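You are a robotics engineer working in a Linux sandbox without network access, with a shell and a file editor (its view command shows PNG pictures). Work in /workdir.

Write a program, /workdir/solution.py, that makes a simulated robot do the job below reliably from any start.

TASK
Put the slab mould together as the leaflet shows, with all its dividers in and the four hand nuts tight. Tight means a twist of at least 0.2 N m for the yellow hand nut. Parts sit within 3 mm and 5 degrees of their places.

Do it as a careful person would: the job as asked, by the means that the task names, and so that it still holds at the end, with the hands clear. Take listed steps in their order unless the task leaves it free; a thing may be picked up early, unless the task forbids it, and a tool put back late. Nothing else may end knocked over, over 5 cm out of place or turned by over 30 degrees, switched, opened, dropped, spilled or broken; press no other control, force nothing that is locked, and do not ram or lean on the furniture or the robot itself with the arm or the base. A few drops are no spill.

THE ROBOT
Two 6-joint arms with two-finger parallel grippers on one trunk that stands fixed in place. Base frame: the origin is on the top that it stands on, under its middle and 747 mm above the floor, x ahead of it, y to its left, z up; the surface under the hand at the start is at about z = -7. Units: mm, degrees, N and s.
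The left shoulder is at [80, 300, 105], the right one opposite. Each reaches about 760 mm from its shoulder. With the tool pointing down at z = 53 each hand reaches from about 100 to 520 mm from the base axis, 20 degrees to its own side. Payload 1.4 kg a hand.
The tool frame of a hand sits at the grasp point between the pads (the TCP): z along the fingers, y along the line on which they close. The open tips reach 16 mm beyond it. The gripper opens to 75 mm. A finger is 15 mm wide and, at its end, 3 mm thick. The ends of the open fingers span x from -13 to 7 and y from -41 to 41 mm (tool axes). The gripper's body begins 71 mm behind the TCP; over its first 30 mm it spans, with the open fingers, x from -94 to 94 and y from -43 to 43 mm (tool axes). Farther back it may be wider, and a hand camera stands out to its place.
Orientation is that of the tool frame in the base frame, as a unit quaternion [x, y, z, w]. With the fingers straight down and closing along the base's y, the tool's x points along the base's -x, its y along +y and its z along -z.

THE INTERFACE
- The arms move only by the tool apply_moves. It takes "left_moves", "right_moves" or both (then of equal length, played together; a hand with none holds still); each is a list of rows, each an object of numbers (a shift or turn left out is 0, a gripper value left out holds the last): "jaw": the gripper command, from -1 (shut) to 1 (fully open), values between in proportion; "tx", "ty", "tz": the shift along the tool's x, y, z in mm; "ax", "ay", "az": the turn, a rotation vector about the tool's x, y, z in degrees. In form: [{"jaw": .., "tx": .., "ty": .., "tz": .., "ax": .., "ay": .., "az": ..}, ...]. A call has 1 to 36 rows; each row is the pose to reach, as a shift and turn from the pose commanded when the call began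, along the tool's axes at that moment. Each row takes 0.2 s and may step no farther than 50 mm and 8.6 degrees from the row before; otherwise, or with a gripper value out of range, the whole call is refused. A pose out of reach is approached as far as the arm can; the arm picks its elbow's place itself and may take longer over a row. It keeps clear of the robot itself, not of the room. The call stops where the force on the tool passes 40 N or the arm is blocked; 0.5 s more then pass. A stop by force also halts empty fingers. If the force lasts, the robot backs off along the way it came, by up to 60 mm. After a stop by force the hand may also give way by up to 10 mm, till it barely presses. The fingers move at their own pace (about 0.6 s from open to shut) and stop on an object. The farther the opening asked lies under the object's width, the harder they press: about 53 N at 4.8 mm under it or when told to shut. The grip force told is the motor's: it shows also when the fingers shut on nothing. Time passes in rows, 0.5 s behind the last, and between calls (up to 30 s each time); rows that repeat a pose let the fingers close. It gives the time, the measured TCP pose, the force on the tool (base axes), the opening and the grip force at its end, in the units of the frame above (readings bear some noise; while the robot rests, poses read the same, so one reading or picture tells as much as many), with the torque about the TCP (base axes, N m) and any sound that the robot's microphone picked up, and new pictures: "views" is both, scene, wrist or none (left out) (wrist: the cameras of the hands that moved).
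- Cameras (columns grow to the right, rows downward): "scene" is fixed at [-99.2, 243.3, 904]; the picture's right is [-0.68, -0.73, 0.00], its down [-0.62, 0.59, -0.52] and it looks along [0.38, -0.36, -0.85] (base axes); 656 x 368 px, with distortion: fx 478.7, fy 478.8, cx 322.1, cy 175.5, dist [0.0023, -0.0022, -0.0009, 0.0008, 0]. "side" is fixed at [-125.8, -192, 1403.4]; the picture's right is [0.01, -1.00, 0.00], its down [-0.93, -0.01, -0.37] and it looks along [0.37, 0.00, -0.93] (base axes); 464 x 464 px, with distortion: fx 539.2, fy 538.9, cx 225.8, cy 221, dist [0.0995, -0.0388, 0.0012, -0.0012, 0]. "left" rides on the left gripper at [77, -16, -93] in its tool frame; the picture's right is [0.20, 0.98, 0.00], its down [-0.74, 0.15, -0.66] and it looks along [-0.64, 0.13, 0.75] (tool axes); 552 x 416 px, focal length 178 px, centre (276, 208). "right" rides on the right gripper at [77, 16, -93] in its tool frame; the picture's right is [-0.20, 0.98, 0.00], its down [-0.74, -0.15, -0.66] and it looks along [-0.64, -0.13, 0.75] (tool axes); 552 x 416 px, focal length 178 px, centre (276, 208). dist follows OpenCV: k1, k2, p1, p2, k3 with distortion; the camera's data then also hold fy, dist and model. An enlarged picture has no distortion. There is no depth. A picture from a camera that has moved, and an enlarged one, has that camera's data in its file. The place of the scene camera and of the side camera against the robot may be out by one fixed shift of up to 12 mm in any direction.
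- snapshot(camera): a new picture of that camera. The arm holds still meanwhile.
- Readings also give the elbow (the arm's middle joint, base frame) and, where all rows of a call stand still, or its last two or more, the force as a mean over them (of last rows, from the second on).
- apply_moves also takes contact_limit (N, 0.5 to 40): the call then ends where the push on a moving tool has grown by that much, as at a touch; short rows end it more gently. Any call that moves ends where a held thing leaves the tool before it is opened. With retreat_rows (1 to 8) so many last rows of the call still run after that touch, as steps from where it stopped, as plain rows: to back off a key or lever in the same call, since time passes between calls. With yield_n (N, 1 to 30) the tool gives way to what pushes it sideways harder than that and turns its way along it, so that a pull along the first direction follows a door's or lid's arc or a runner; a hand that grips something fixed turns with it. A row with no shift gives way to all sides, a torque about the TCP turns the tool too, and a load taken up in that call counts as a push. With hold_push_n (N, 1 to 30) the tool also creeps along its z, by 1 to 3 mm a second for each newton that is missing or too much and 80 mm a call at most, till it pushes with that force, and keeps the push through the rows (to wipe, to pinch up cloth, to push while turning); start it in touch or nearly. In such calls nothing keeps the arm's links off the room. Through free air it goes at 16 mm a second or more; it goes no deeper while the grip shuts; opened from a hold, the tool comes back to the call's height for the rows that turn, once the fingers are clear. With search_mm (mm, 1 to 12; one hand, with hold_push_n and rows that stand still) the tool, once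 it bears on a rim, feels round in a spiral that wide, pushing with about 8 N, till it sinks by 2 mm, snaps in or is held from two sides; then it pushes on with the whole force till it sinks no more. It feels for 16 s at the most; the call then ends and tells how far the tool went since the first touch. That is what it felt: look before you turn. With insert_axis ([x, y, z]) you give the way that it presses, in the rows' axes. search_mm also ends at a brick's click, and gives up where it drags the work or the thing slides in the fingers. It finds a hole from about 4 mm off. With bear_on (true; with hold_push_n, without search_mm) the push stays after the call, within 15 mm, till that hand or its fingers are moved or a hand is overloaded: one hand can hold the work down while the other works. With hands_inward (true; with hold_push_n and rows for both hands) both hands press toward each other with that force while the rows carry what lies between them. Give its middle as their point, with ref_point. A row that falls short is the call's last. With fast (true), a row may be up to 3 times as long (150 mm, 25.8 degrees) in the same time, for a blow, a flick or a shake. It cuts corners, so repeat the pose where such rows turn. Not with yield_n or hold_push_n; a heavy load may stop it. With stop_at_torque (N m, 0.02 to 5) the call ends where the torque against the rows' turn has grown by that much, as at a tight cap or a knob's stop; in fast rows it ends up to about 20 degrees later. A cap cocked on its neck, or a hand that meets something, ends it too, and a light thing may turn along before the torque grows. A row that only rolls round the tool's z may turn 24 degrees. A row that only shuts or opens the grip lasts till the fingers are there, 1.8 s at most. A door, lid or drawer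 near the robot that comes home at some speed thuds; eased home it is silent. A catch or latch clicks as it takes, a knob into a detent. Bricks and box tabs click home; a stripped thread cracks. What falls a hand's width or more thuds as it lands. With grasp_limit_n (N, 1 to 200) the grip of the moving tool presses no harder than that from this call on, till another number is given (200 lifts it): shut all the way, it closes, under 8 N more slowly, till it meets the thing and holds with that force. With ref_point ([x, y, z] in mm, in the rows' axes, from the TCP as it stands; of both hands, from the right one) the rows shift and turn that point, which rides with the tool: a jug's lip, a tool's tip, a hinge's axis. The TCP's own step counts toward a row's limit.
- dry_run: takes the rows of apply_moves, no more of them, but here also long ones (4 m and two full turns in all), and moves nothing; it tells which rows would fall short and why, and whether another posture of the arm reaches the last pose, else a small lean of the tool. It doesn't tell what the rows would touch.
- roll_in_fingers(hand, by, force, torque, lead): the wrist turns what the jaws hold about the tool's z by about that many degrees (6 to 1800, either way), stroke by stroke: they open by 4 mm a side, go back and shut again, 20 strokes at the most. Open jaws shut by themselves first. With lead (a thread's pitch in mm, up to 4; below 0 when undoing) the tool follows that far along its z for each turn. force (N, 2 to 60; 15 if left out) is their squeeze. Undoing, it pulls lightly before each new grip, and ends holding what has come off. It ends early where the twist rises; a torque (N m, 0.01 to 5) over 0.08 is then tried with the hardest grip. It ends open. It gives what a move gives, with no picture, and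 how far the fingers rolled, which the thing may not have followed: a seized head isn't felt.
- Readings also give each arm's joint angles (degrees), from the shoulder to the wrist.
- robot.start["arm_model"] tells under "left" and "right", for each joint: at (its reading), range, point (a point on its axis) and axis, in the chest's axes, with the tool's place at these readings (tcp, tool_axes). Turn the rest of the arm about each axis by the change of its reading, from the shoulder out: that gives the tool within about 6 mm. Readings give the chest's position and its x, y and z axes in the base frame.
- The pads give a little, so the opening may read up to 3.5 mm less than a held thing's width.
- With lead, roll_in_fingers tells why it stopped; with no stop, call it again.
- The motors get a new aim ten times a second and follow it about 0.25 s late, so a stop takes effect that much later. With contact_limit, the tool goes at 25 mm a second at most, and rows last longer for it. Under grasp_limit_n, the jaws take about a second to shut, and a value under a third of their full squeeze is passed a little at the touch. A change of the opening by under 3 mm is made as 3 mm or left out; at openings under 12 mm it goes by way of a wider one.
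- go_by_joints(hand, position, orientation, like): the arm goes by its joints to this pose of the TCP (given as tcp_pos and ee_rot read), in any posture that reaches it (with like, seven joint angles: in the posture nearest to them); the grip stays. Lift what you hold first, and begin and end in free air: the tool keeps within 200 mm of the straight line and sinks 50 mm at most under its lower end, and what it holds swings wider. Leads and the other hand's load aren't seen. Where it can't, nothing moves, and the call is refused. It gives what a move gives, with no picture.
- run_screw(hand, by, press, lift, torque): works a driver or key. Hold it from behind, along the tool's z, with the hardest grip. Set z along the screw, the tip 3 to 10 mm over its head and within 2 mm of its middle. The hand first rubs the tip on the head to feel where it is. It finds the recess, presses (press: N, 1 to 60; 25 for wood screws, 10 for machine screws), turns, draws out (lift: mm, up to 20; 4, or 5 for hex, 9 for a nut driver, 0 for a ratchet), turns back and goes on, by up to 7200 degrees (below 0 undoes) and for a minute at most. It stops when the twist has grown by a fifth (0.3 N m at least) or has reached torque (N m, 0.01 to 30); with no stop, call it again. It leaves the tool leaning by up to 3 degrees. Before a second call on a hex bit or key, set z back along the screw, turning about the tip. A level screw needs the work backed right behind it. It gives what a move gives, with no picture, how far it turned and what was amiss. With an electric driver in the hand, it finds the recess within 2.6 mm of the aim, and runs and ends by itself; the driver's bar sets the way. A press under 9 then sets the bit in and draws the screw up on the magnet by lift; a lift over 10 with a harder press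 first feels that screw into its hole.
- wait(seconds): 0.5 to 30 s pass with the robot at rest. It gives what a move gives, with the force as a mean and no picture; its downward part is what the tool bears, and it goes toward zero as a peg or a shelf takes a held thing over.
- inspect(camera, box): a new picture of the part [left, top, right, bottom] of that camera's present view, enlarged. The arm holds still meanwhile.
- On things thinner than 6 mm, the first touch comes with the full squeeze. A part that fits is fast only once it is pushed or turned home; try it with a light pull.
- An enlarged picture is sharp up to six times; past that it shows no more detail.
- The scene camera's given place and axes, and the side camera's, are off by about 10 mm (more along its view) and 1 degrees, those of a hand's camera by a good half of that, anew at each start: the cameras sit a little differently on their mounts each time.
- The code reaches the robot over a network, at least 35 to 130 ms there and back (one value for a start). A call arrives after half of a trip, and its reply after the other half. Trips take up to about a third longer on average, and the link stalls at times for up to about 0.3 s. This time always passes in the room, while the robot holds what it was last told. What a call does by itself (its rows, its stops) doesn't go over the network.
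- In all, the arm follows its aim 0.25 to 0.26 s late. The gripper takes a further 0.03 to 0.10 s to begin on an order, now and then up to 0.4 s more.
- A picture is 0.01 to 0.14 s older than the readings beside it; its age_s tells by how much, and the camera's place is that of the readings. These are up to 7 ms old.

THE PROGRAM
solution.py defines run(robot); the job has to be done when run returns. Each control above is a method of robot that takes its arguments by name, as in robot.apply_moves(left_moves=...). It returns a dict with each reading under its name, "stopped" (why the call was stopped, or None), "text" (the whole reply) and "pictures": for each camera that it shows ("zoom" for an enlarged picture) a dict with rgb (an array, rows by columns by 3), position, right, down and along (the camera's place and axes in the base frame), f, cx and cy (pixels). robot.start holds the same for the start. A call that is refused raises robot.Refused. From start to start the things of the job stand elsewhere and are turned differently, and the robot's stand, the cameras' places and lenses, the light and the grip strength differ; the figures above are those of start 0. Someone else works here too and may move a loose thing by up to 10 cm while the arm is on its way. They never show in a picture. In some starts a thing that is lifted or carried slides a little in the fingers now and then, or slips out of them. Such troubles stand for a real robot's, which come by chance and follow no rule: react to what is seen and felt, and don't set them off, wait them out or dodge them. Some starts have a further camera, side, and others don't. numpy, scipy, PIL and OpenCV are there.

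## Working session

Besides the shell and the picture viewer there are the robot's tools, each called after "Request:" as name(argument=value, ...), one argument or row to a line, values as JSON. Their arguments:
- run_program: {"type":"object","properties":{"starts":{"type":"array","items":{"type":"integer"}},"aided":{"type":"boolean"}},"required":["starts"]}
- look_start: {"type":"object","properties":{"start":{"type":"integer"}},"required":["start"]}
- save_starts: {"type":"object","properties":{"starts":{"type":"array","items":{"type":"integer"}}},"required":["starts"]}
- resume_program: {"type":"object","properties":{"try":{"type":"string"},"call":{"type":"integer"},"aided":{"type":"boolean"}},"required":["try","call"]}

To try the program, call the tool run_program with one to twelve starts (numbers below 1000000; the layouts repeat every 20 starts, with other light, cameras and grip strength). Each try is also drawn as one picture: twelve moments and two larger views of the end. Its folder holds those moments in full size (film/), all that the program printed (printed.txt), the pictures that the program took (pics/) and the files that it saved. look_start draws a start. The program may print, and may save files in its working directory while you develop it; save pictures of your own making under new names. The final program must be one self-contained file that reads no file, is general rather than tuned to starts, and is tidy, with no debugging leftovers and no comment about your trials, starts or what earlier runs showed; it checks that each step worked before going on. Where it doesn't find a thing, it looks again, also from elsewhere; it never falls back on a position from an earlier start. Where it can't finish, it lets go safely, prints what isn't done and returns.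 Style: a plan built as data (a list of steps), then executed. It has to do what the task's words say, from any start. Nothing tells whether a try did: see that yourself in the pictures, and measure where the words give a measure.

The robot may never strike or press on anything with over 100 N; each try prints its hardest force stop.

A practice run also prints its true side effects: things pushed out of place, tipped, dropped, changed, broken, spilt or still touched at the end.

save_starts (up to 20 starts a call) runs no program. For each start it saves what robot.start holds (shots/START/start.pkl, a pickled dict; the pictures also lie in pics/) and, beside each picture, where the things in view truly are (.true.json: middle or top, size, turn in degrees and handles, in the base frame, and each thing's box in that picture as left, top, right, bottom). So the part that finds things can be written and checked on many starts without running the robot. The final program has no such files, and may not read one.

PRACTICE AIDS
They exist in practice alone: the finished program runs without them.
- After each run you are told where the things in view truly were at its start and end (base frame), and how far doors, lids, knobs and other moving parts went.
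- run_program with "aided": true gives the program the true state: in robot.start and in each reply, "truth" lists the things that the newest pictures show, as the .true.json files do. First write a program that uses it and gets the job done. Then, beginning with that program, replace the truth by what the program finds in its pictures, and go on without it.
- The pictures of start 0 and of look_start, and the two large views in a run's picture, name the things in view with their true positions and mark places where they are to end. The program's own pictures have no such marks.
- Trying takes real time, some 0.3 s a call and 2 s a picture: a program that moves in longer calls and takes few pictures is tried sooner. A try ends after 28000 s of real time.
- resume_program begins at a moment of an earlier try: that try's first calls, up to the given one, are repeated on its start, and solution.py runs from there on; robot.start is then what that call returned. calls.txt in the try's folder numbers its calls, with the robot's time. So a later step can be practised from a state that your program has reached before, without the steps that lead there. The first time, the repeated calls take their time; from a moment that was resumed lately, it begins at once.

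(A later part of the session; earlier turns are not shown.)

```bash
cd /workdir && ls -la . src dev runs && cat src/a_head.py src/b_shapes.py
```

```text
.:
total 80
drwxr-xr-x  9 agent agent  4096 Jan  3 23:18 .
drwxr-xr-x 22 root  root   4096 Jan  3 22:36 ..
drwxr-xr-x  2 agent agent  4096 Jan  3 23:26 dev
drwxr-xr-x  2 agent agent  4096 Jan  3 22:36 pics
drwxr-xr-x  8 agent agent  4096 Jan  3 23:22 runs
drwxr-xr-x 42 agent agent  4096 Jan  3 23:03 shots
-rw-r--r--  1 agent agent 37965 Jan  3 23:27 solution.py
drwxr-xr-x  2 agent agent  4096 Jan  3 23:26 src
drwxr-xr-x  3 agent agent  4096 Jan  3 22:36 start0
drwxr-xr-x  2 agent agent  4096 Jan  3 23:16 tmp

dev:
total 68
drwxr-xr-x 2 agent agent 4096 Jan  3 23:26 .
drwxr-xr-x 9 agent agent 4096 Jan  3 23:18 ..
-rw-r--r-- 1 agent agent 1964 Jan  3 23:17 arm0.py
-rw-r--r-- 1 agent agent  400 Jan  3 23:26 build.py
-rw-r--r-- 1 agent agent 4018 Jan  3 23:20 geo2.py
-rw-r--r-- 1 agent agent 1723 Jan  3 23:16 geo_base.py
-rw-r--r-- 1 agent agent 3536 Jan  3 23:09 kin0.py
-rw-r--r-- 1 agent agent  474 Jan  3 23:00 m.py
-rw-r--r-- 1 agent agent 1106 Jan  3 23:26 m1.py
-rw-r--r-- 1 agent agent  865 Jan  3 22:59 mont.py
-rw-r--r-- 1 agent agent 1663 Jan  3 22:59 plan.py
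-rw-r--r-- 1 agent agent 1361 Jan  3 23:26 rec.py
-rw-r--r-- 1 agent agent  309 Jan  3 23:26 t.py
-rw-r--r-- 1 agent agent 4115 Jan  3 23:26 u.py
-rw-r--r-- 1 agent agent 5323 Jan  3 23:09 vis0.py

runs:
total 32
drwxr-xr-x 8 agent agent 4096 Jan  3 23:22 .
drwxr-xr-x 9 agent agent 4096 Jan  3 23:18 ..
drwxr-xr-x 4 agent agent 4096 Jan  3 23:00 002_start0
drwxr-xr-x 4 agent agent 4096 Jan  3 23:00 003_start0
drwxr-xr-x 4 agent agent 4096 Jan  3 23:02 004_start0
drwxr-xr-x 4 agent agent 4096 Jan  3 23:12 006_start0
drwxr-xr-x 4 agent agent 4096 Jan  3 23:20 007_start0
drwxr-xr-x 4 agent agent 4096 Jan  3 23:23 008_start0

src:
total 56
drwxr-xr-x 2 agent agent  4096 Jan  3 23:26 .
drwxr-xr-x 9 agent agent  4096 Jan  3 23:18 ..
-rw-r--r-- 1 agent agent  1642 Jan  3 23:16 a_head.py
-rw-r--r-- 1 agent agent  5180 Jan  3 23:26 b_shapes.py
-rw-r--r-- 1 agent agent  8703 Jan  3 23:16 c_vision.py
-rw-r--r-- 1 agent agent 13340 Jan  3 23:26 d_arm.py
-rw-r--r-- 1 agent agent  6633 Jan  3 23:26 e_survey.py
"""Put the slab mould together: walls, dividers, clamp bars and hand nuts, in the leaflet's order."""
import itertools
from collections import namedtuple

import cv2
import numpy as np
from scipy import ndimage
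from scipy.spatial.transform import Rotation

inv = np.linalg.inv
norm = np.linalg.norm


class Trouble(Exception):
    """A step did not work out; the plan may try it again."""


# ---------------------------------------------------------------- rigid motions (mm, degrees)

def rot(vector):
    return cv2.Rodrigues(np.radians(np.asarray(vector, float)))[0]


def rotvec(R):
    return Rotation.from_matrix(R[:3, :3]).as_rotvec(degrees=True)


def pose(R=None, p=(0, 0, 0)):
    T = np.eye(4)
    if R is not None:
        T[:3, :3] = R
    T[:3, 3] = p
    return T


def shift(x=0.0, y=0.0, z=0.0):
    return pose(p=(x, y, z))


def turn(x=0.0, y=0.0, z=0.0):
    return pose(rot((x, y, z)))


def twist(d):
    return pose(rot(d[3:6]), d[:3])


def untwist(T):
    return np.r_[T[:3, 3], rotvec(T)]


def apply(T, points):
    return np.asarray(points, float) @ T[:3, :3].T + T[:3, 3]


def adjoint(T):
    """Carries a small twist from frame T into the frame in which T is given."""
    A = np.zeros((6, 6))
    A[:3, :3] = A[3:, 3:] = T[:3, :3]
    A[:3, 3:] = np.radians(np.cross(T[:3, 3], T[:3, :3].T).T)
    return A


def spread(*sigmas):
    return np.diag(np.square(np.asarray(sigmas, float)))


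def carried(T, cov):
    A = adjoint(T)
    return A @ cov @ A.T


def yaw_of(T):
    return np.degrees(np.arctan2(T[1, 0], T[0, 0]))


def wrap(angle, period=360.0):
    return (angle + period / 2) % period - period / 2


# ---------------------------------------------------------------- the parts

class Shape:
    """A union of boxes, with sample points along its convex edges.

    Each sample has a point, a tangent and the normals of the two faces that meet there.
    A shape without a material only hides things and stands in the way.
    """

    def __init__(self, material, boxes, holes=(), step=4.0):
        self.material = material
        self.boxes = np.sort(np.array(boxes, float), axis=2)
        self.low, self.high = self.boxes[:, :, 0].min(0), self.boxes[:, :, 1].max(0)
        samples = list(self._box_edges(step)) if material else []
        for x, y, z, radius in holes:
            for a in np.radians(np.arange(0, 360, 22.5)):
                out = np.array([np.cos(a), np.sin(a), 0])
                samples.append(((x, y, z) + radius * out, (-out[1], out[0], 0), (0, 0, 1), -out))
        self.samples = np.array(samples, float)

    def _box_edges(self, step):
        cuts = [np.unique(self.boxes[:, a].round(6)) for a in range(3)]
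        cells = np.stack(np.meshgrid(*[(c[1:] + c[:-1]) / 2 for c in cuts], indexing="ij"), -1)[..., None, :]
        solid = np.pad(((cells > self.boxes[:, :, 0]) & (cells < self.boxes[:, :, 1])).all(-1).any(-1), 1)
        axes = np.eye(3)
        for a, b, c in ((0, 1, 2), (1, 2, 0), (2, 0, 1)):
            turned = solid.transpose(a, b, c)
            for i, j, k in np.ndindex(len(cuts[a]) - 1, len(cuts[b]), len(cuts[c])):
                around = turned[i + 1, j:j + 2, k:k + 2]
                if around.sum() != 1:
                    continue
                u, v = np.argwhere(around)[0]
                start, end = cuts[a][i:i + 2]
                count = max(2, round((end - start) / step))
                for t in np.linspace(start, end, count + 2)[1:-1]:
                    point = t * axes[a] + cuts[b][j] * axes[b] + cuts[c][k] * axes[c]
                    yield point, axes[a], (1 - 2 * u) * axes[b], (1 - 2 * v) * axes[c]

    def hides(self, eye, points):
        """Which of the points lie behind this shape, seen from the eye (all in its own frame)."""
        ray = points - eye
        ray = 1 / np.where(np.abs(ray) < 1e-9, 1e-9, ray)

        def crossed(low, high, rays):
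            a, b = (low - eye) * rays, (high - eye) * rays
            enter, leave = np.minimum(a, b).max(-1), np.maximum(a, b).min(-1)
            return (enter < leave) & (enter < 1) & (leave > 0)

        hit = crossed(self.low, self.high, ray)
        if len(self.boxes) > 1:
            hit[hit] = crossed(self.boxes[:, :, 0], self.boxes[:, :, 1], ray[hit, None]).any(1)
        return hit


def strip(material, length, thickness, height, cuts=(), holes=(), step=4.0):
    """A bar along x, standing on z = 0. A cut (middle, width, y span, z span) says what is left at +-middle."""
    whole = [(-thickness / 2, thickness / 2), (0, height)]
    boxes, x = [], -length / 2
    for middle, width, *left in sorted((s * c[0], *c[1:]) for c in cuts for s in (1, -1)):
        boxes += [[(x, middle - width / 2), *whole], [(middle - width / 2, middle + width / 2), *left]]
        x = middle + width / 2
    return Shape(material, boxes + [[(x, length / 2), *whole]], holes, step)


# Heights are counted from the table; the mould's frame has x along its long walls.
PLATE_TOP, GROOVE_FLOOR, STUD_TOP, RACK_FLOOR, RACK_TOP = 17.0, 11.0, 77.5, 8.0, 24.0
WALL_TOP = GROOVE_FLOOR + 48
BAR_TOP = WALL_TOP + 12
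STUDS = [(x, y) for x in (139, -139) for y in (86.5, -86.5)]


def plate_shape():
    top = (GROOVE_FLOOR, PLATE_TOP)
    boxes = [[(-162, 162), (-106, 106), (0, GROOVE_FLOOR)], [(-107.5, 107.5), (-78.5, 78.5), top]]
    for s in (1, -1):
        boxes += [[(s * 123.5, s * 151.5), (-78.5, 78.5), top], [(s * 151.5, s * 162), (-94.5, 94.5), top],
                  [(-162, 162), (s * 94.5, s * 106), top]]
    return Shape("wood", boxes)


def hand_boxes(opening, side):
    """The fingers, the gripper's body and its camera, in the tool's frame."""
    boxes = [[(-94, 12), (-46, 46), (-101, -63)], [(-78, -10), (-34, 34), (-200, -101)]]
    for s in (1, -1):
        for back, thickness, span in ((-14, 4, (2, 16)), (-24, 6, (-10, 2)), (-33, 11, (-22, -10)),
                                      (-42, 16, (-34, -22)), (-54, 22, (-48, -34)), (-80, 23, (-71, -48))):
            boxes.append([(back, 8.5), sorted((s * opening / 2, s * (opening / 2 + thickness))), span])
    return np.array(boxes + [[(68, 96), (-16 * side - 16, -16 * side + 16), (-112, -80)]], float)


PLATE = plate_shape()
STUD_SET = Shape(None, [[(x - 3.3, x + 3.3), (y - 3.3, y + 3.3), (GROOVE_FLOOR, STUD_TOP)] for x, y in STUDS])
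LONG_WALL = strip("white", 302, 15, 48, [(x, w, (-7.5, 3.5), (0, 48)) for x, w in ((22, 5), (66, 5), (115.5, 16))],
                  [(x, 0, 48, 3.8) for x in (139, -139)])
SHORT_WALL = strip("white", 164, 15, 48, [(27, 5, (-7.5, 3.5), (0, 48))], step=3)
LONG_DIVIDER = strip("teal", 222, 4, 40, [(x, 5, (-2, 2), (0, 19.5)) for x in (22, 66)], step=3)
SHORT_DIVIDER = strip("pink", 164, 4, 40, [(27, 5, (-2, 2), (20.5, 40))], step=3)
CLAMP_BAR = strip("rust", 302, 22, 12, holes=[(x, 0, 12, 3.8) for x in (139, -139)])
```

```bash
cd /workdir && cat src/c_vision.py src/d_arm.py
```

```text
# ---------------------------------------------------------------- pictures and edge fitting

GREY = np.array([0.30, 0.59, 0.11])
# For each material, the mix of red, green and blue in which it outshines what lies around it.
CONTRAST = {
    "wood": (1.0, 0.1, -1.0),
    "white": (-0.2, 0.2, 1.0),
    "teal": (-1.0, 0.5, 0.5),
    "pink": (0.7, -1.4, 0.7),
    "rust": (1.2, -1.5, 0.3),
    "yellow": (0.0, 1.0, -1.0),
    "black": (-0.4, -0.4, -0.2),
}

Body = namedtuple("Body", "shape pose")
Fit = namedtuple("Fit", "pose cov support count")


class View:
    """A picture, with the pose of its camera in the frame in which things are to be fitted."""

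    def __init__(self, picture):
        self.rgb = np.asarray(picture["rgb"], np.float32)
        self.f = float(picture["f"])
        self.centre = np.array([picture["cx"], picture["cy"]], float) - 0.5
        self.size = np.array(self.rgb.shape[1::-1])
        u, _, vt = np.linalg.svd(np.array([picture[k] for k in ("right", "down", "along")], float).T)
        self.pose = pose(u @ vt, picture["position"])
        self.screens = []

    def pixels(self, points):
        """Pixels of points given in the camera's frame."""
        return points[..., :2] / np.maximum(points[..., 2:], 1.0) * self.f + self.centre

    def project(self, points):
        return self.pixels(apply(inv(self.pose), points))

    def shows(self, pixels, margin=3):
        return ((pixels >= margin) & (pixels <= self.size - 1 - margin)).all(-1)

    def rays(self, pixels):
        flat = (np.asarray(pixels, float) - self.centre) / self.f
        return np.concatenate([flat, np.ones_like(flat[..., :1])], -1) @ self.pose[:3, :3].T

    def on_level(self, pixels, z):
        rays = self.rays(pixels)
        return self.pose[:3, 3] + rays * (z - self.pose[2, 3]) / np.minimum(rays[..., 2:], -1e-3)

    def colours(self, pixels):
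        grid = np.asarray(pixels, np.float32)
        taken = cv2.remap(self.rgb, grid.reshape(len(grid), -1, 2), None, cv2.INTER_LINEAR,
                          borderMode=cv2.BORDER_REPLICATE)
        return taken.reshape(grid.shape[:-1] + (3,))


def unhidden(eye, points, bodies):
    free = np.ones(len(points), bool)
    for body in bodies:
        back = inv(body.pose)
        free[free] = ~body.shape.hides(apply(back, eye), apply(back, points[free]))
    return free


class Edges:
    """The visible edge samples of some bodies in one view, and the picture's profile across each."""

    def __init__(self, view, bodies, X, stride=1):
        self.view = view
        self.to_camera = inv(view.pose)
        C = self.to_camera @ X
        eye = inv(C)[:3, 3]
        samples = np.concatenate([b.shape.samples[::stride] @ b.pose[:3, :3].T for b in bodies])
        owner = np.concatenate([np.full(len(b.shape.samples[::stride]), i) for i, b in enumerate(bodies)])
        samples[:, 0] += np.array([b.pose[:3, 3] for b in bodies])[owner]
        sight = eye - samples[:, 0]
        facing = np.einsum("nij,nj->ni", samples[:, 2:], sight / norm(sight, axis=1, keepdims=True))
        local = apply(C, samples[:, 0])
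        keep = (local[:, 2] > 15) & view.shows(view.pixels(local)) & (facing.max(1) > 0.1)
        lifted = samples[keep, 0] + 0.03 * (samples[keep, 2] + samples[keep, 3])
        screens = [Body(s.shape, inv(X) @ s.pose) for s in view.screens]
        keep[keep] = unhidden(eye, lifted, screens + list(bodies))
        samples, facing, local, owner = samples[keep], facing[keep], local[keep], owner[keep]

        pixels = view.pixels(local)
        along = view.pixels(local + 0.1 * samples[:, 1] @ C[:3, :3].T) - pixels
        along /= norm(along, axis=1, keepdims=True) + 1e-12
        across = along[:, ::-1] * (1, -1)
        # Where both faces show, the upper one is the brighter; on an outline the part outshines its ground.
        crease = facing.min(1) > 0.04
        height = samples[:, 2:, 2]
        bright = np.where(crease, height.argmax(1), facing.argmax(1))
        inward = -samples[np.arange(len(samples)), 3 - bright]
        side = ((view.pixels(local + 0.1 * inward @ C[:3, :3].T) - pixels) * across).sum(1)
        usable = ~crease | (height.max(1) > 0.7)
        mix = np.where(crease[:, None], GREY, np.array([CONTRAST[b.shape.material] for b in bodies])[owner])
        self.points, self.owner, self.mix = samples[usable, 0], owner[usable], mix[usable]
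        self.pixels, self.along = pixels[usable], along[usable]
        self.across = (across * np.where(side < 0, -1, 1)[:, None])[usable]

    def offsets(self, X):
        """How far each sample moves across its edge under pose X, and the slope of that by a twist."""
        C = self.to_camera @ X
        local = apply(C, self.points)
        moved = ((self.view.pixels(local) - self.pixels) * self.across).sum(1)
        depth = np.maximum(local[:, 2:], 1.0)
        slope = np.c_[self.across, -(self.across * local[:, :2] / depth).sum(1)] * self.view.f / depth @ C[:3, :3]
        return moved, np.c_[slope, np.radians(np.cross(self.points, slope))]

    def candidates(self, reach, count=4):
        """The places and strengths of the best steps of the right sign across each sample."""
        steps = np.arange(-reach - 2, reach + 2.1, 0.5)
        grid = (self.pixels[:, None, None] + self.across[:, None, None] * steps[:, None]
                + self.along[:, None, None] * np.array([-1.0, 0.0, 1.0])[:, None, None])
        profile = self.view.colours(grid).mean(1)
        rise = (profile[:, 4:] + profile[:, 3:-1] - profile[:, 1:-3] - profile[:, :-4]) / 3
        signed = np.einsum("nkc,nc->nk", rise, self.mix)[:, 1:-1]
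        size = norm(rise, axis=2)
        before, at, after = size[:, :-2], size[:, 1:-1], size[:, 2:]
        peak = (at >= before) & (at > after) & (signed > 1.5) & (at > 5) & self.view.shows(grid[:, 1, 3:-3], 1)
        strength = np.where(peak, signed / (np.abs(signed) + 4), 0)
        place = steps[3:-3] + 0.25 * (before - after) / np.minimum(before - 2 * at + after, -1e-6)
        best = np.argsort(-strength, axis=1)[:, :count]
        strength = np.take_along_axis(strength, best, 1)
        return np.where(strength > 0, np.take_along_axis(place, best, 1), 1e3), strength


def nearest_steps(places, strengths, moved, width):
    """Residual and robust weight of the step that suits each sample best."""
    gap = places - moved[..., None]
    weight = strengths / (1 + (gap / width) ** 2) ** 2
    best = weight.argmax(-1)[..., None]
    return np.take_along_axis(gap, best, -1)[..., 0], np.take_along_axis(weight, best, -1)[..., 0]


def search_pose(view, bodies, X, cov, tries=60):
    """Many guesses round X slide onto the picture's edges; the best supported one wins."""
    edges = Edges(view, bodies, X, stride=1 + sum(len(b.shape.samples) for b in bodies) // 900)
    if len(edges.points) < 8:
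        return X
    J = edges.offsets(X)[1]
    sigma = np.percentile(np.sqrt(np.einsum("ni,ij,nj->n", J, cov, J)), 80)
    places, strengths = edges.candidates(int(np.clip(3 * sigma, 4, 45)), 5)
    stiffness = inv(cov)
    d = np.random.default_rng(0).normal(size=(tries, 6)) @ np.linalg.cholesky(cov).T * 1.2
    d[0] = 0
    for width in np.geomspace(max(2.0, 0.9 * sigma), 1.5, 8):
        gap, weight = nearest_steps(places, strengths, d @ J.T, width)
        weight = weight / width ** 2
        H = (weight[:, None] * J.T) @ J + stiffness
        d = d + np.linalg.solve(H, ((weight * gap) @ J - d @ stiffness)[..., None])[..., 0]
    score = nearest_steps(places, strengths, d @ J.T, 1.5)[1].sum(1) - 0.3 * ((d @ stiffness) * d).sum(1)
    return X @ twist(d[score.argmax()])


def fit_pose(views, bodies, guess, cov, search=True):
    """The pose that lays the bodies' edges on those in the views, starting from an uncertain guess."""
    X = guess
    if search:
        X = search_pose(views[0], bodies, X, cov)
        X = search_pose(views[0], bodies, X, cov / 4, tries=20)
    H = stiffness = inv(cov)
    for reach, widths in ((5, (3.0, 2.0, 1.5)), (3, (1.5, 1.0, 1.0))):
        sets = [e for e in (Edges(v, bodies, X) for v in views) if len(e.points)]
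        if not sets:
            return Fit(guess, cov, 0.0, 0)
        places, strengths = map(np.concatenate, zip(*[e.candidates(reach, 2) for e in sets]))
        for width in widths:
            moved, J = map(np.concatenate, zip(*[e.offsets(X) for e in sets]))
            gap, weight = nearest_steps(places, strengths, moved, width)
            H = J.T @ (J * weight[:, None]) + stiffness
            X = X @ twist(np.linalg.solve(H, J.T @ (weight * gap) - stiffness @ untwist(inv(guess) @ X)))
    found = np.abs(gap) < 0.8
    return Fit(X, inv(H), float(found.mean()), int(found.sum()))


# ---------------------------------------------------------------- the arms

SIDES = {"left": 1, "right": -1}
UPPER_ARM, FOREARM, WRIST, HAND = 264.0, (-60.0, 0.0, 245.0), 74.0, np.array([44.0, 0.0, 166.2])
JOINT_LOW = np.array([-135.0, -45.0, 20.0, -86.0, 8.0, -116.0])
JOINT_HIGH = np.array([135.0, 110.0, 168.0, 86.5, 172.0, 116.0])
# Swings of the joints that die away, so that friction leaves the arm close to its aim.
DITHER = np.outer([0.55, -0.47, 0.39, -0.31, 0.23, -0.15, 0.08, 0.0], [1, 1, -1, 1, 1, 1])
ROW_MM, ROW_DEGREES, MOST_ROWS = 35.0, 8.0, 36
AHEAD = (138, 0, 414, 208)
FINGERTIPS = (172, 110, 380, 267)
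TIP_CORNER, TIP_OUTSIDE = (5.0, 0.0, 14.0), 1.6


def hinge(axis, angles, offset=(0, 0, 0)):
    angles = np.radians(angles)
    T = np.zeros(np.shape(angles) + (4, 4))
    a, b = (axis + 1) % 3, (axis + 2) % 3
    T[..., axis, axis] = T[..., 3, 3] = 1
    T[..., a, a] = T[..., b, b] = np.cos(angles)
    T[..., b, a], T[..., a, b] = np.sin(angles), -np.sin(angles)
    T[..., :3, 3] = offset
    return T


def arm_root(side):
    return np.array([60.1, 300.0 * side, 105.1])


def link_frames(side, q):
    """The frames of the shoulder, the elbow, the wrist and the tool."""
    q = np.moveaxis(np.asarray(q, float), -1, 0)
    shoulder = hinge(2, -side * q[0], arm_root(side)) @ hinge(1, q[1], (20, 0, 0))
    elbow = shoulder @ hinge(1, q[2], (0, 0, UPPER_ARM))
    wrist = elbow @ hinge(1, q[3], FOREARM)
    tool = wrist @ hinge(0, -side * (q[4] - 90), (0, 0, WRIST)) @ hinge(2, -side * q[5]) @ shift(*HAND)
    return shoulder, elbow, wrist, tool


def forward(side, q):
    return link_frames(side, q)[-1]


def backward(side, T):
    """Joint angles for tool poses; not a number where the arm is too short."""
    knuckle = T[..., :3, 3] - T[..., :3, :3] @ HAND - arm_root(side)
    heading = np.degrees(np.arctan2(knuckle[..., 1], knuckle[..., 0]))
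    M = hinge(1, -180.0) @ hinge(2, -heading) @ T
    pitch = np.pi + np.arctan2(M[..., 0, 2], M[..., 2, 2])
    out = np.hypot(knuckle[..., 0], knuckle[..., 1]) - 20 - WRIST * np.sin(pitch)
    up = knuckle[..., 2] - WRIST * np.cos(pitch)
    length = norm(FOREARM)
    cosine = (out ** 2 + up ** 2 - UPPER_ARM ** 2 - length ** 2) / (2 * UPPER_ARM * length)
    bend = np.arccos(np.where(np.abs(cosine) <= 1, cosine, np.nan))
    shoulder = np.arctan2(out, up) - np.arctan2(length * np.sin(bend), UPPER_ARM + length * np.cos(bend))
    elbow = bend - np.arctan2(FOREARM[0], FOREARM[2])
    return np.degrees(np.stack([
        -side * np.radians(heading), shoulder, elbow, pitch - shoulder - elbow,
        np.pi / 2 + side * np.arcsin(np.clip(M[..., 1, 2], -1, 1)),
        -side * np.arctan2(M[..., 1, 0], M[..., 1, 1])], -1))


def tool_pose(p, yaw=0.0, tilt=0.0, lean=0.0):
    """Fingers down, the camera looking along yaw; tilt swings the tips forward and lean to the left."""
    return hinge(2, yaw, p) @ hinge(0, lean) @ hinge(1, 180.0 - tilt)


def between(A, B, share):
    return pose(A[:3, :3] @ rot(share * rotvec(A[:3, :3].T @ B[:3, :3])), A[:3, 3] + share * (B[:3, 3] - A[:3, 3]))


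class Link:
    """The robot, with its newest readings."""

    def __init__(self, robot):
        self.robot = robot
        self.readings = dict(robot.start)
        self.fixed_cameras = [c for c in ("scene", "side") if c in robot.start["pictures"]]

    def act(self, control, **arguments):
        try:
            reply = getattr(self.robot, control)(**arguments)
        except self.robot.Refused as refusal:
            raise Trouble(f"the robot refused a move: {refusal}") from None
        self.readings.update(reply)
        return reply

    def view(self, camera, box=None):
        if box is None:
            return View(self.robot.snapshot(camera=camera)["pictures"][camera])
        return View(self.robot.inspect(camera=camera, box=[int(b) for b in box])["pictures"]["zoom"])


class Arm:
    """One arm, with a model of how its readings err that is learnt from what its camera sees.

    The errors are a twist of the arm's root, an offset for each joint and a twist of the camera's mount.
    """

    PRIOR = np.array([30, 30, 15, 0.7, 0.7, 2, 2, 2.5, 2.5, 5, 5, 5, 8, 8, 8, 0.6, 0.6, 0.6])

    def __init__(self, link, name):
        self.link, self.name, self.side = link, name, SIDES[name]
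        self.aim = self.read_pose()
        self.jaw = 75.0
        self.given_mount = inv(self.aim) @ link.view(name).pose
        self.errors = np.zeros(18)
        self.errors_cov = spread(*self.PRIOR)
        self.sightings = []
        self.tips = []
        self.calibrate()

    def read(self, what):
        return np.array(self.link.readings[f"{self.name}_{what}"], float)

    def read_pose(self):
        return pose(Rotation.from_quat(self.read("ee_rot")).as_matrix(), self.read("tcp_pos"))

    def state(self):
        """The joint readings, and what the finer reading of the tool's place adds to them."""
        q = np.delete(self.read("joint angles"), 2)
        return np.r_[q, self.read("tcp_pos") - forward(self.side, q)[:3, 3]]

    def opening(self):
        return float(self.read("grip_width"))

    def model(self, state, errors):
        T = forward(self.side, state[..., :6] + errors[6:12])
        if state.shape[-1] > 6:
            T[..., :3, 3] += state[..., 6:]
        return self.root(errors) @ T

    def root(self, errors):
        at = shift(*arm_root(self.side))
        return at @ twist(errors[:6]) @ inv(at)

    def mount(self, errors=None):
        return self.given_mount @ twist((self.errors if errors is None else errors)[12:])

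    def tool(self, q=None):
        """Where the tool truly is, now or at these joint readings."""
        return self.model(self.state() if q is None else np.asarray(q, float), self.errors)

    def bones(self, q):
        frames = link_frames(self.side, q + self.errors[6:12])
        return np.stack([(self.root(self.errors) @ f)[..., :3, 3] for f in frames], -2)

    def joints_for(self, T):
        return backward(self.side, inv(self.root(self.errors)) @ T) - self.errors[6:12]

    def leeway(self, q):
        """Degrees to the nearest end of a joint's range; below zero where there is no such posture."""
        return np.nan_to_num(np.minimum(q - JOINT_LOW, JOINT_HIGH - q).min(-1), nan=-99.0)

    def aimed_joints(self):
        q = backward(self.side, self.aim)
        return self.state()[:6] if np.isnan(q).any() else q

    # ---- learning the errors

    def misfit(self, errors):
        usual = backward(self.side, tool_pose((380, 220 * self.side, 90)))
        parts = [errors / self.PRIOR, (self.model(usual, errors) - forward(self.side, usual))[:3, 3] / 20]
        to_camera = inv(self.mount(errors))
        for point, seen in self.tips:
            local = apply(to_camera, point)
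            parts.append((local[:2] / local[2] - seen) / 0.0015)
        if self.sightings:
            states, cameras, whiteners = map(np.array, zip(*self.sightings))
            D = inv(cameras) @ self.model(states, errors) @ self.mount(errors)
            gaps = np.c_[D[:, :3, 3], Rotation.from_matrix(D[:, :3, :3]).as_rotvec(degrees=True)]
            parts.append(np.einsum("nij,nj->ni", whiteners, gaps).ravel())
        return np.concatenate(parts)

    def calibrate(self):
        for _ in range(5):
            r = self.misfit(self.errors)
            J = np.array([self.misfit(self.errors + 0.01 * e) - r for e in np.eye(18)]).T / 0.01
            weight = np.ones(len(r))
            if len(self.sightings) > 3:
                sizes = np.square(r[-6 * len(self.sightings):].reshape(-1, 6)).sum(1)
                weight[-6 * len(self.sightings):] = np.repeat(1 / (1 + sizes / 25), 6)
            self.errors_cov = inv(J.T @ (J * weight[:, None]))
            self.errors = self.errors - self.errors_cov @ J.T @ (weight * r)

    def play(self):
        """How far backlash leaves the camera from where the model puts it, in the camera's frame."""
        return carried(inv(self.mount()), spread(0.45, 0.45, 0.45, 0.15, 0.15, 0.15))

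    def camera_slopes(self, state):
        def camera(errors):
            return self.model(state, errors) @ self.mount(errors)

        back = inv(camera(self.errors))
        return np.array([untwist(back @ camera(self.errors + 0.01 * e)) for e in np.eye(18)]).T / 0.01

    def camera_cov(self, state):
        J = self.camera_slopes(state)
        return J @ self.errors_cov @ J.T + self.play()

    def add_sighting(self, state, camera, cov):
        self.sightings.append((state, camera, np.linalg.cholesky(inv(cov + self.play())).T))
        self.calibrate()

    def sight_fingertips(self):
        """Learns the camera's place on the hand from the dark fingertips, seen against wood."""
        view = self.link.view(self.name, FINGERTIPS)
        view.pose = self.mount()
        opening = self.opening()
        points = [np.add(TIP_CORNER, (0, s * (opening / 2 + TIP_OUTSIDE), 0)) for s in (-1, 1)]
        red = cv2.GaussianBlur(view.rgb[..., 0], (0, 0), 1.0)
        warm = red - cv2.GaussianBlur(view.rgb[..., 2], (0, 0), 1.0)
        dark = (red < 0.62 * np.percentile(red, 80)) & (warm < 0.45 * np.percentile(warm, 80))
        labels, _ = ndimage.label(ndimage.binary_opening(dark, iterations=2))
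        found = []
        for point in points:
            expected = view.project(point)
            onward = view.project(point + (0, 0, 1)) - expected
            near = np.argwhere(labels > 0)[:, ::-1]
            near = near[norm(near - expected, axis=1) < 85]
            if len(near) < 300:
                return False
            names = labels[near[:, 1], near[:, 0]]
            finger = near[names == np.bincount(names).argmax()]
            reach = finger @ onward / norm(onward)
            found.append(finger[reach > reach.max() - 3].mean(0))
        span, expected = found[1] - found[0], view.project(points[1]) - view.project(points[0])
        if abs(norm(span) / norm(expected) - 1) > 0.15 or span @ expected < 0.999 * norm(span) * norm(expected):
            return False
        self.tips += [(point, (pixel - view.centre) / view.f) for point, pixel in zip(points, found)]
        self.calibrate()
        return True

    # ---- looking

    def look(self, *boxes):
        """The whole picture of the hand's camera and enlarged parts of it, placed in the room."""
        views = [self.link.view(self.name, box) for box in (None, *boxes)]
        for view in views:
            view.state, view.opening = self.state(), self.opening()
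            self.place_view(view)
        return views

    def place_view(self, view, camera=None):
        view.pose = self.tool(view.state) @ self.mount() if camera is None else camera
        margin = 1.0 if self.tips else 9.0
        fingers = Shape(None, hand_boxes(view.opening, self.side)[:-1] + (-margin, margin))
        view.screens = [Body(fingers, view.pose @ inv(self.mount()))]

    # ---- moving

    def send(self, aims, **options):
        """Plays poses, given as the robot reads them, one to a row. Tells why it stopped early, if it did."""
        for first in range(0, len(aims), MOST_ROWS):
            batch = aims[first:first + MOST_ROWS]
            rows = [dict(zip(("tx", "ty", "tz", "ax", "ay", "az"), untwist(inv(self.aim) @ T).tolist()),
                         jaw=self.jaw / 37.5 - 1) for T in batch]
            reply = self.link.act("apply_moves", **{f"{self.name}_moves": rows}, **options)
            self.aim = batch[-1]
            if reply["stopped"] or "out of reach" in reply["text"]:
                self.aim = self.read_pose()
                return reply["stopped"] or "out of reach"
        return None

    def steps(self, postures, mm=ROW_MM, degrees=ROW_DEGREES):
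        """Postures, a row apart, along straight lines in joint space through the given ones."""
        way = []
        for a, b in zip(postures, postures[1:]):
            fine = forward(self.side, np.linspace(a, b, 21))
            moves = inv(fine[:-1]) @ fine[1:]
            angles = np.degrees(Rotation.from_matrix(moves[:, :3, :3]).magnitude())
            count = int(20 * max(norm(moves[:, :3, 3], axis=1).max() / mm, angles.max() / degrees)) + 1
            way += list(np.linspace(a, b, count + 1)[1:])
        return np.array(way)

    def follow(self, postures, **options):
        if (self.leeway(np.array(postures)) < -1.5).any():
            raise Trouble(f"the {self.name} arm can't reach there")
        stop = self.send(forward(self.side, postures), **options)
        if stop:
            raise Trouble(stop)

    def swing(self, *postures):
        way = self.steps([self.aimed_joints(), *postures])
        self.follow([*np.clip(way, JOINT_LOW, JOINT_HIGH), way[-1]])

    def slide(self, *goals, mm=12.0):
        """Moves the aim along straight lines through true tool poses."""
        way, start = [], self.tool(self.aimed_joints())
        for goal in goals:
            step = untwist(inv(start) @ goal)
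            count = int(max(norm(step[:3]) / mm, norm(step[3:]) / 7.0)) + 1
            way += [between(start, goal, (i + 1) / count) for i in range(count)]
            start = goal
        self.follow(self.joints_for(np.array(way)))

    def grip(self, opening, **options):
        self.jaw = float(opening)
        self.send([self.aim] * 2, **options)
        return self.opening()
```

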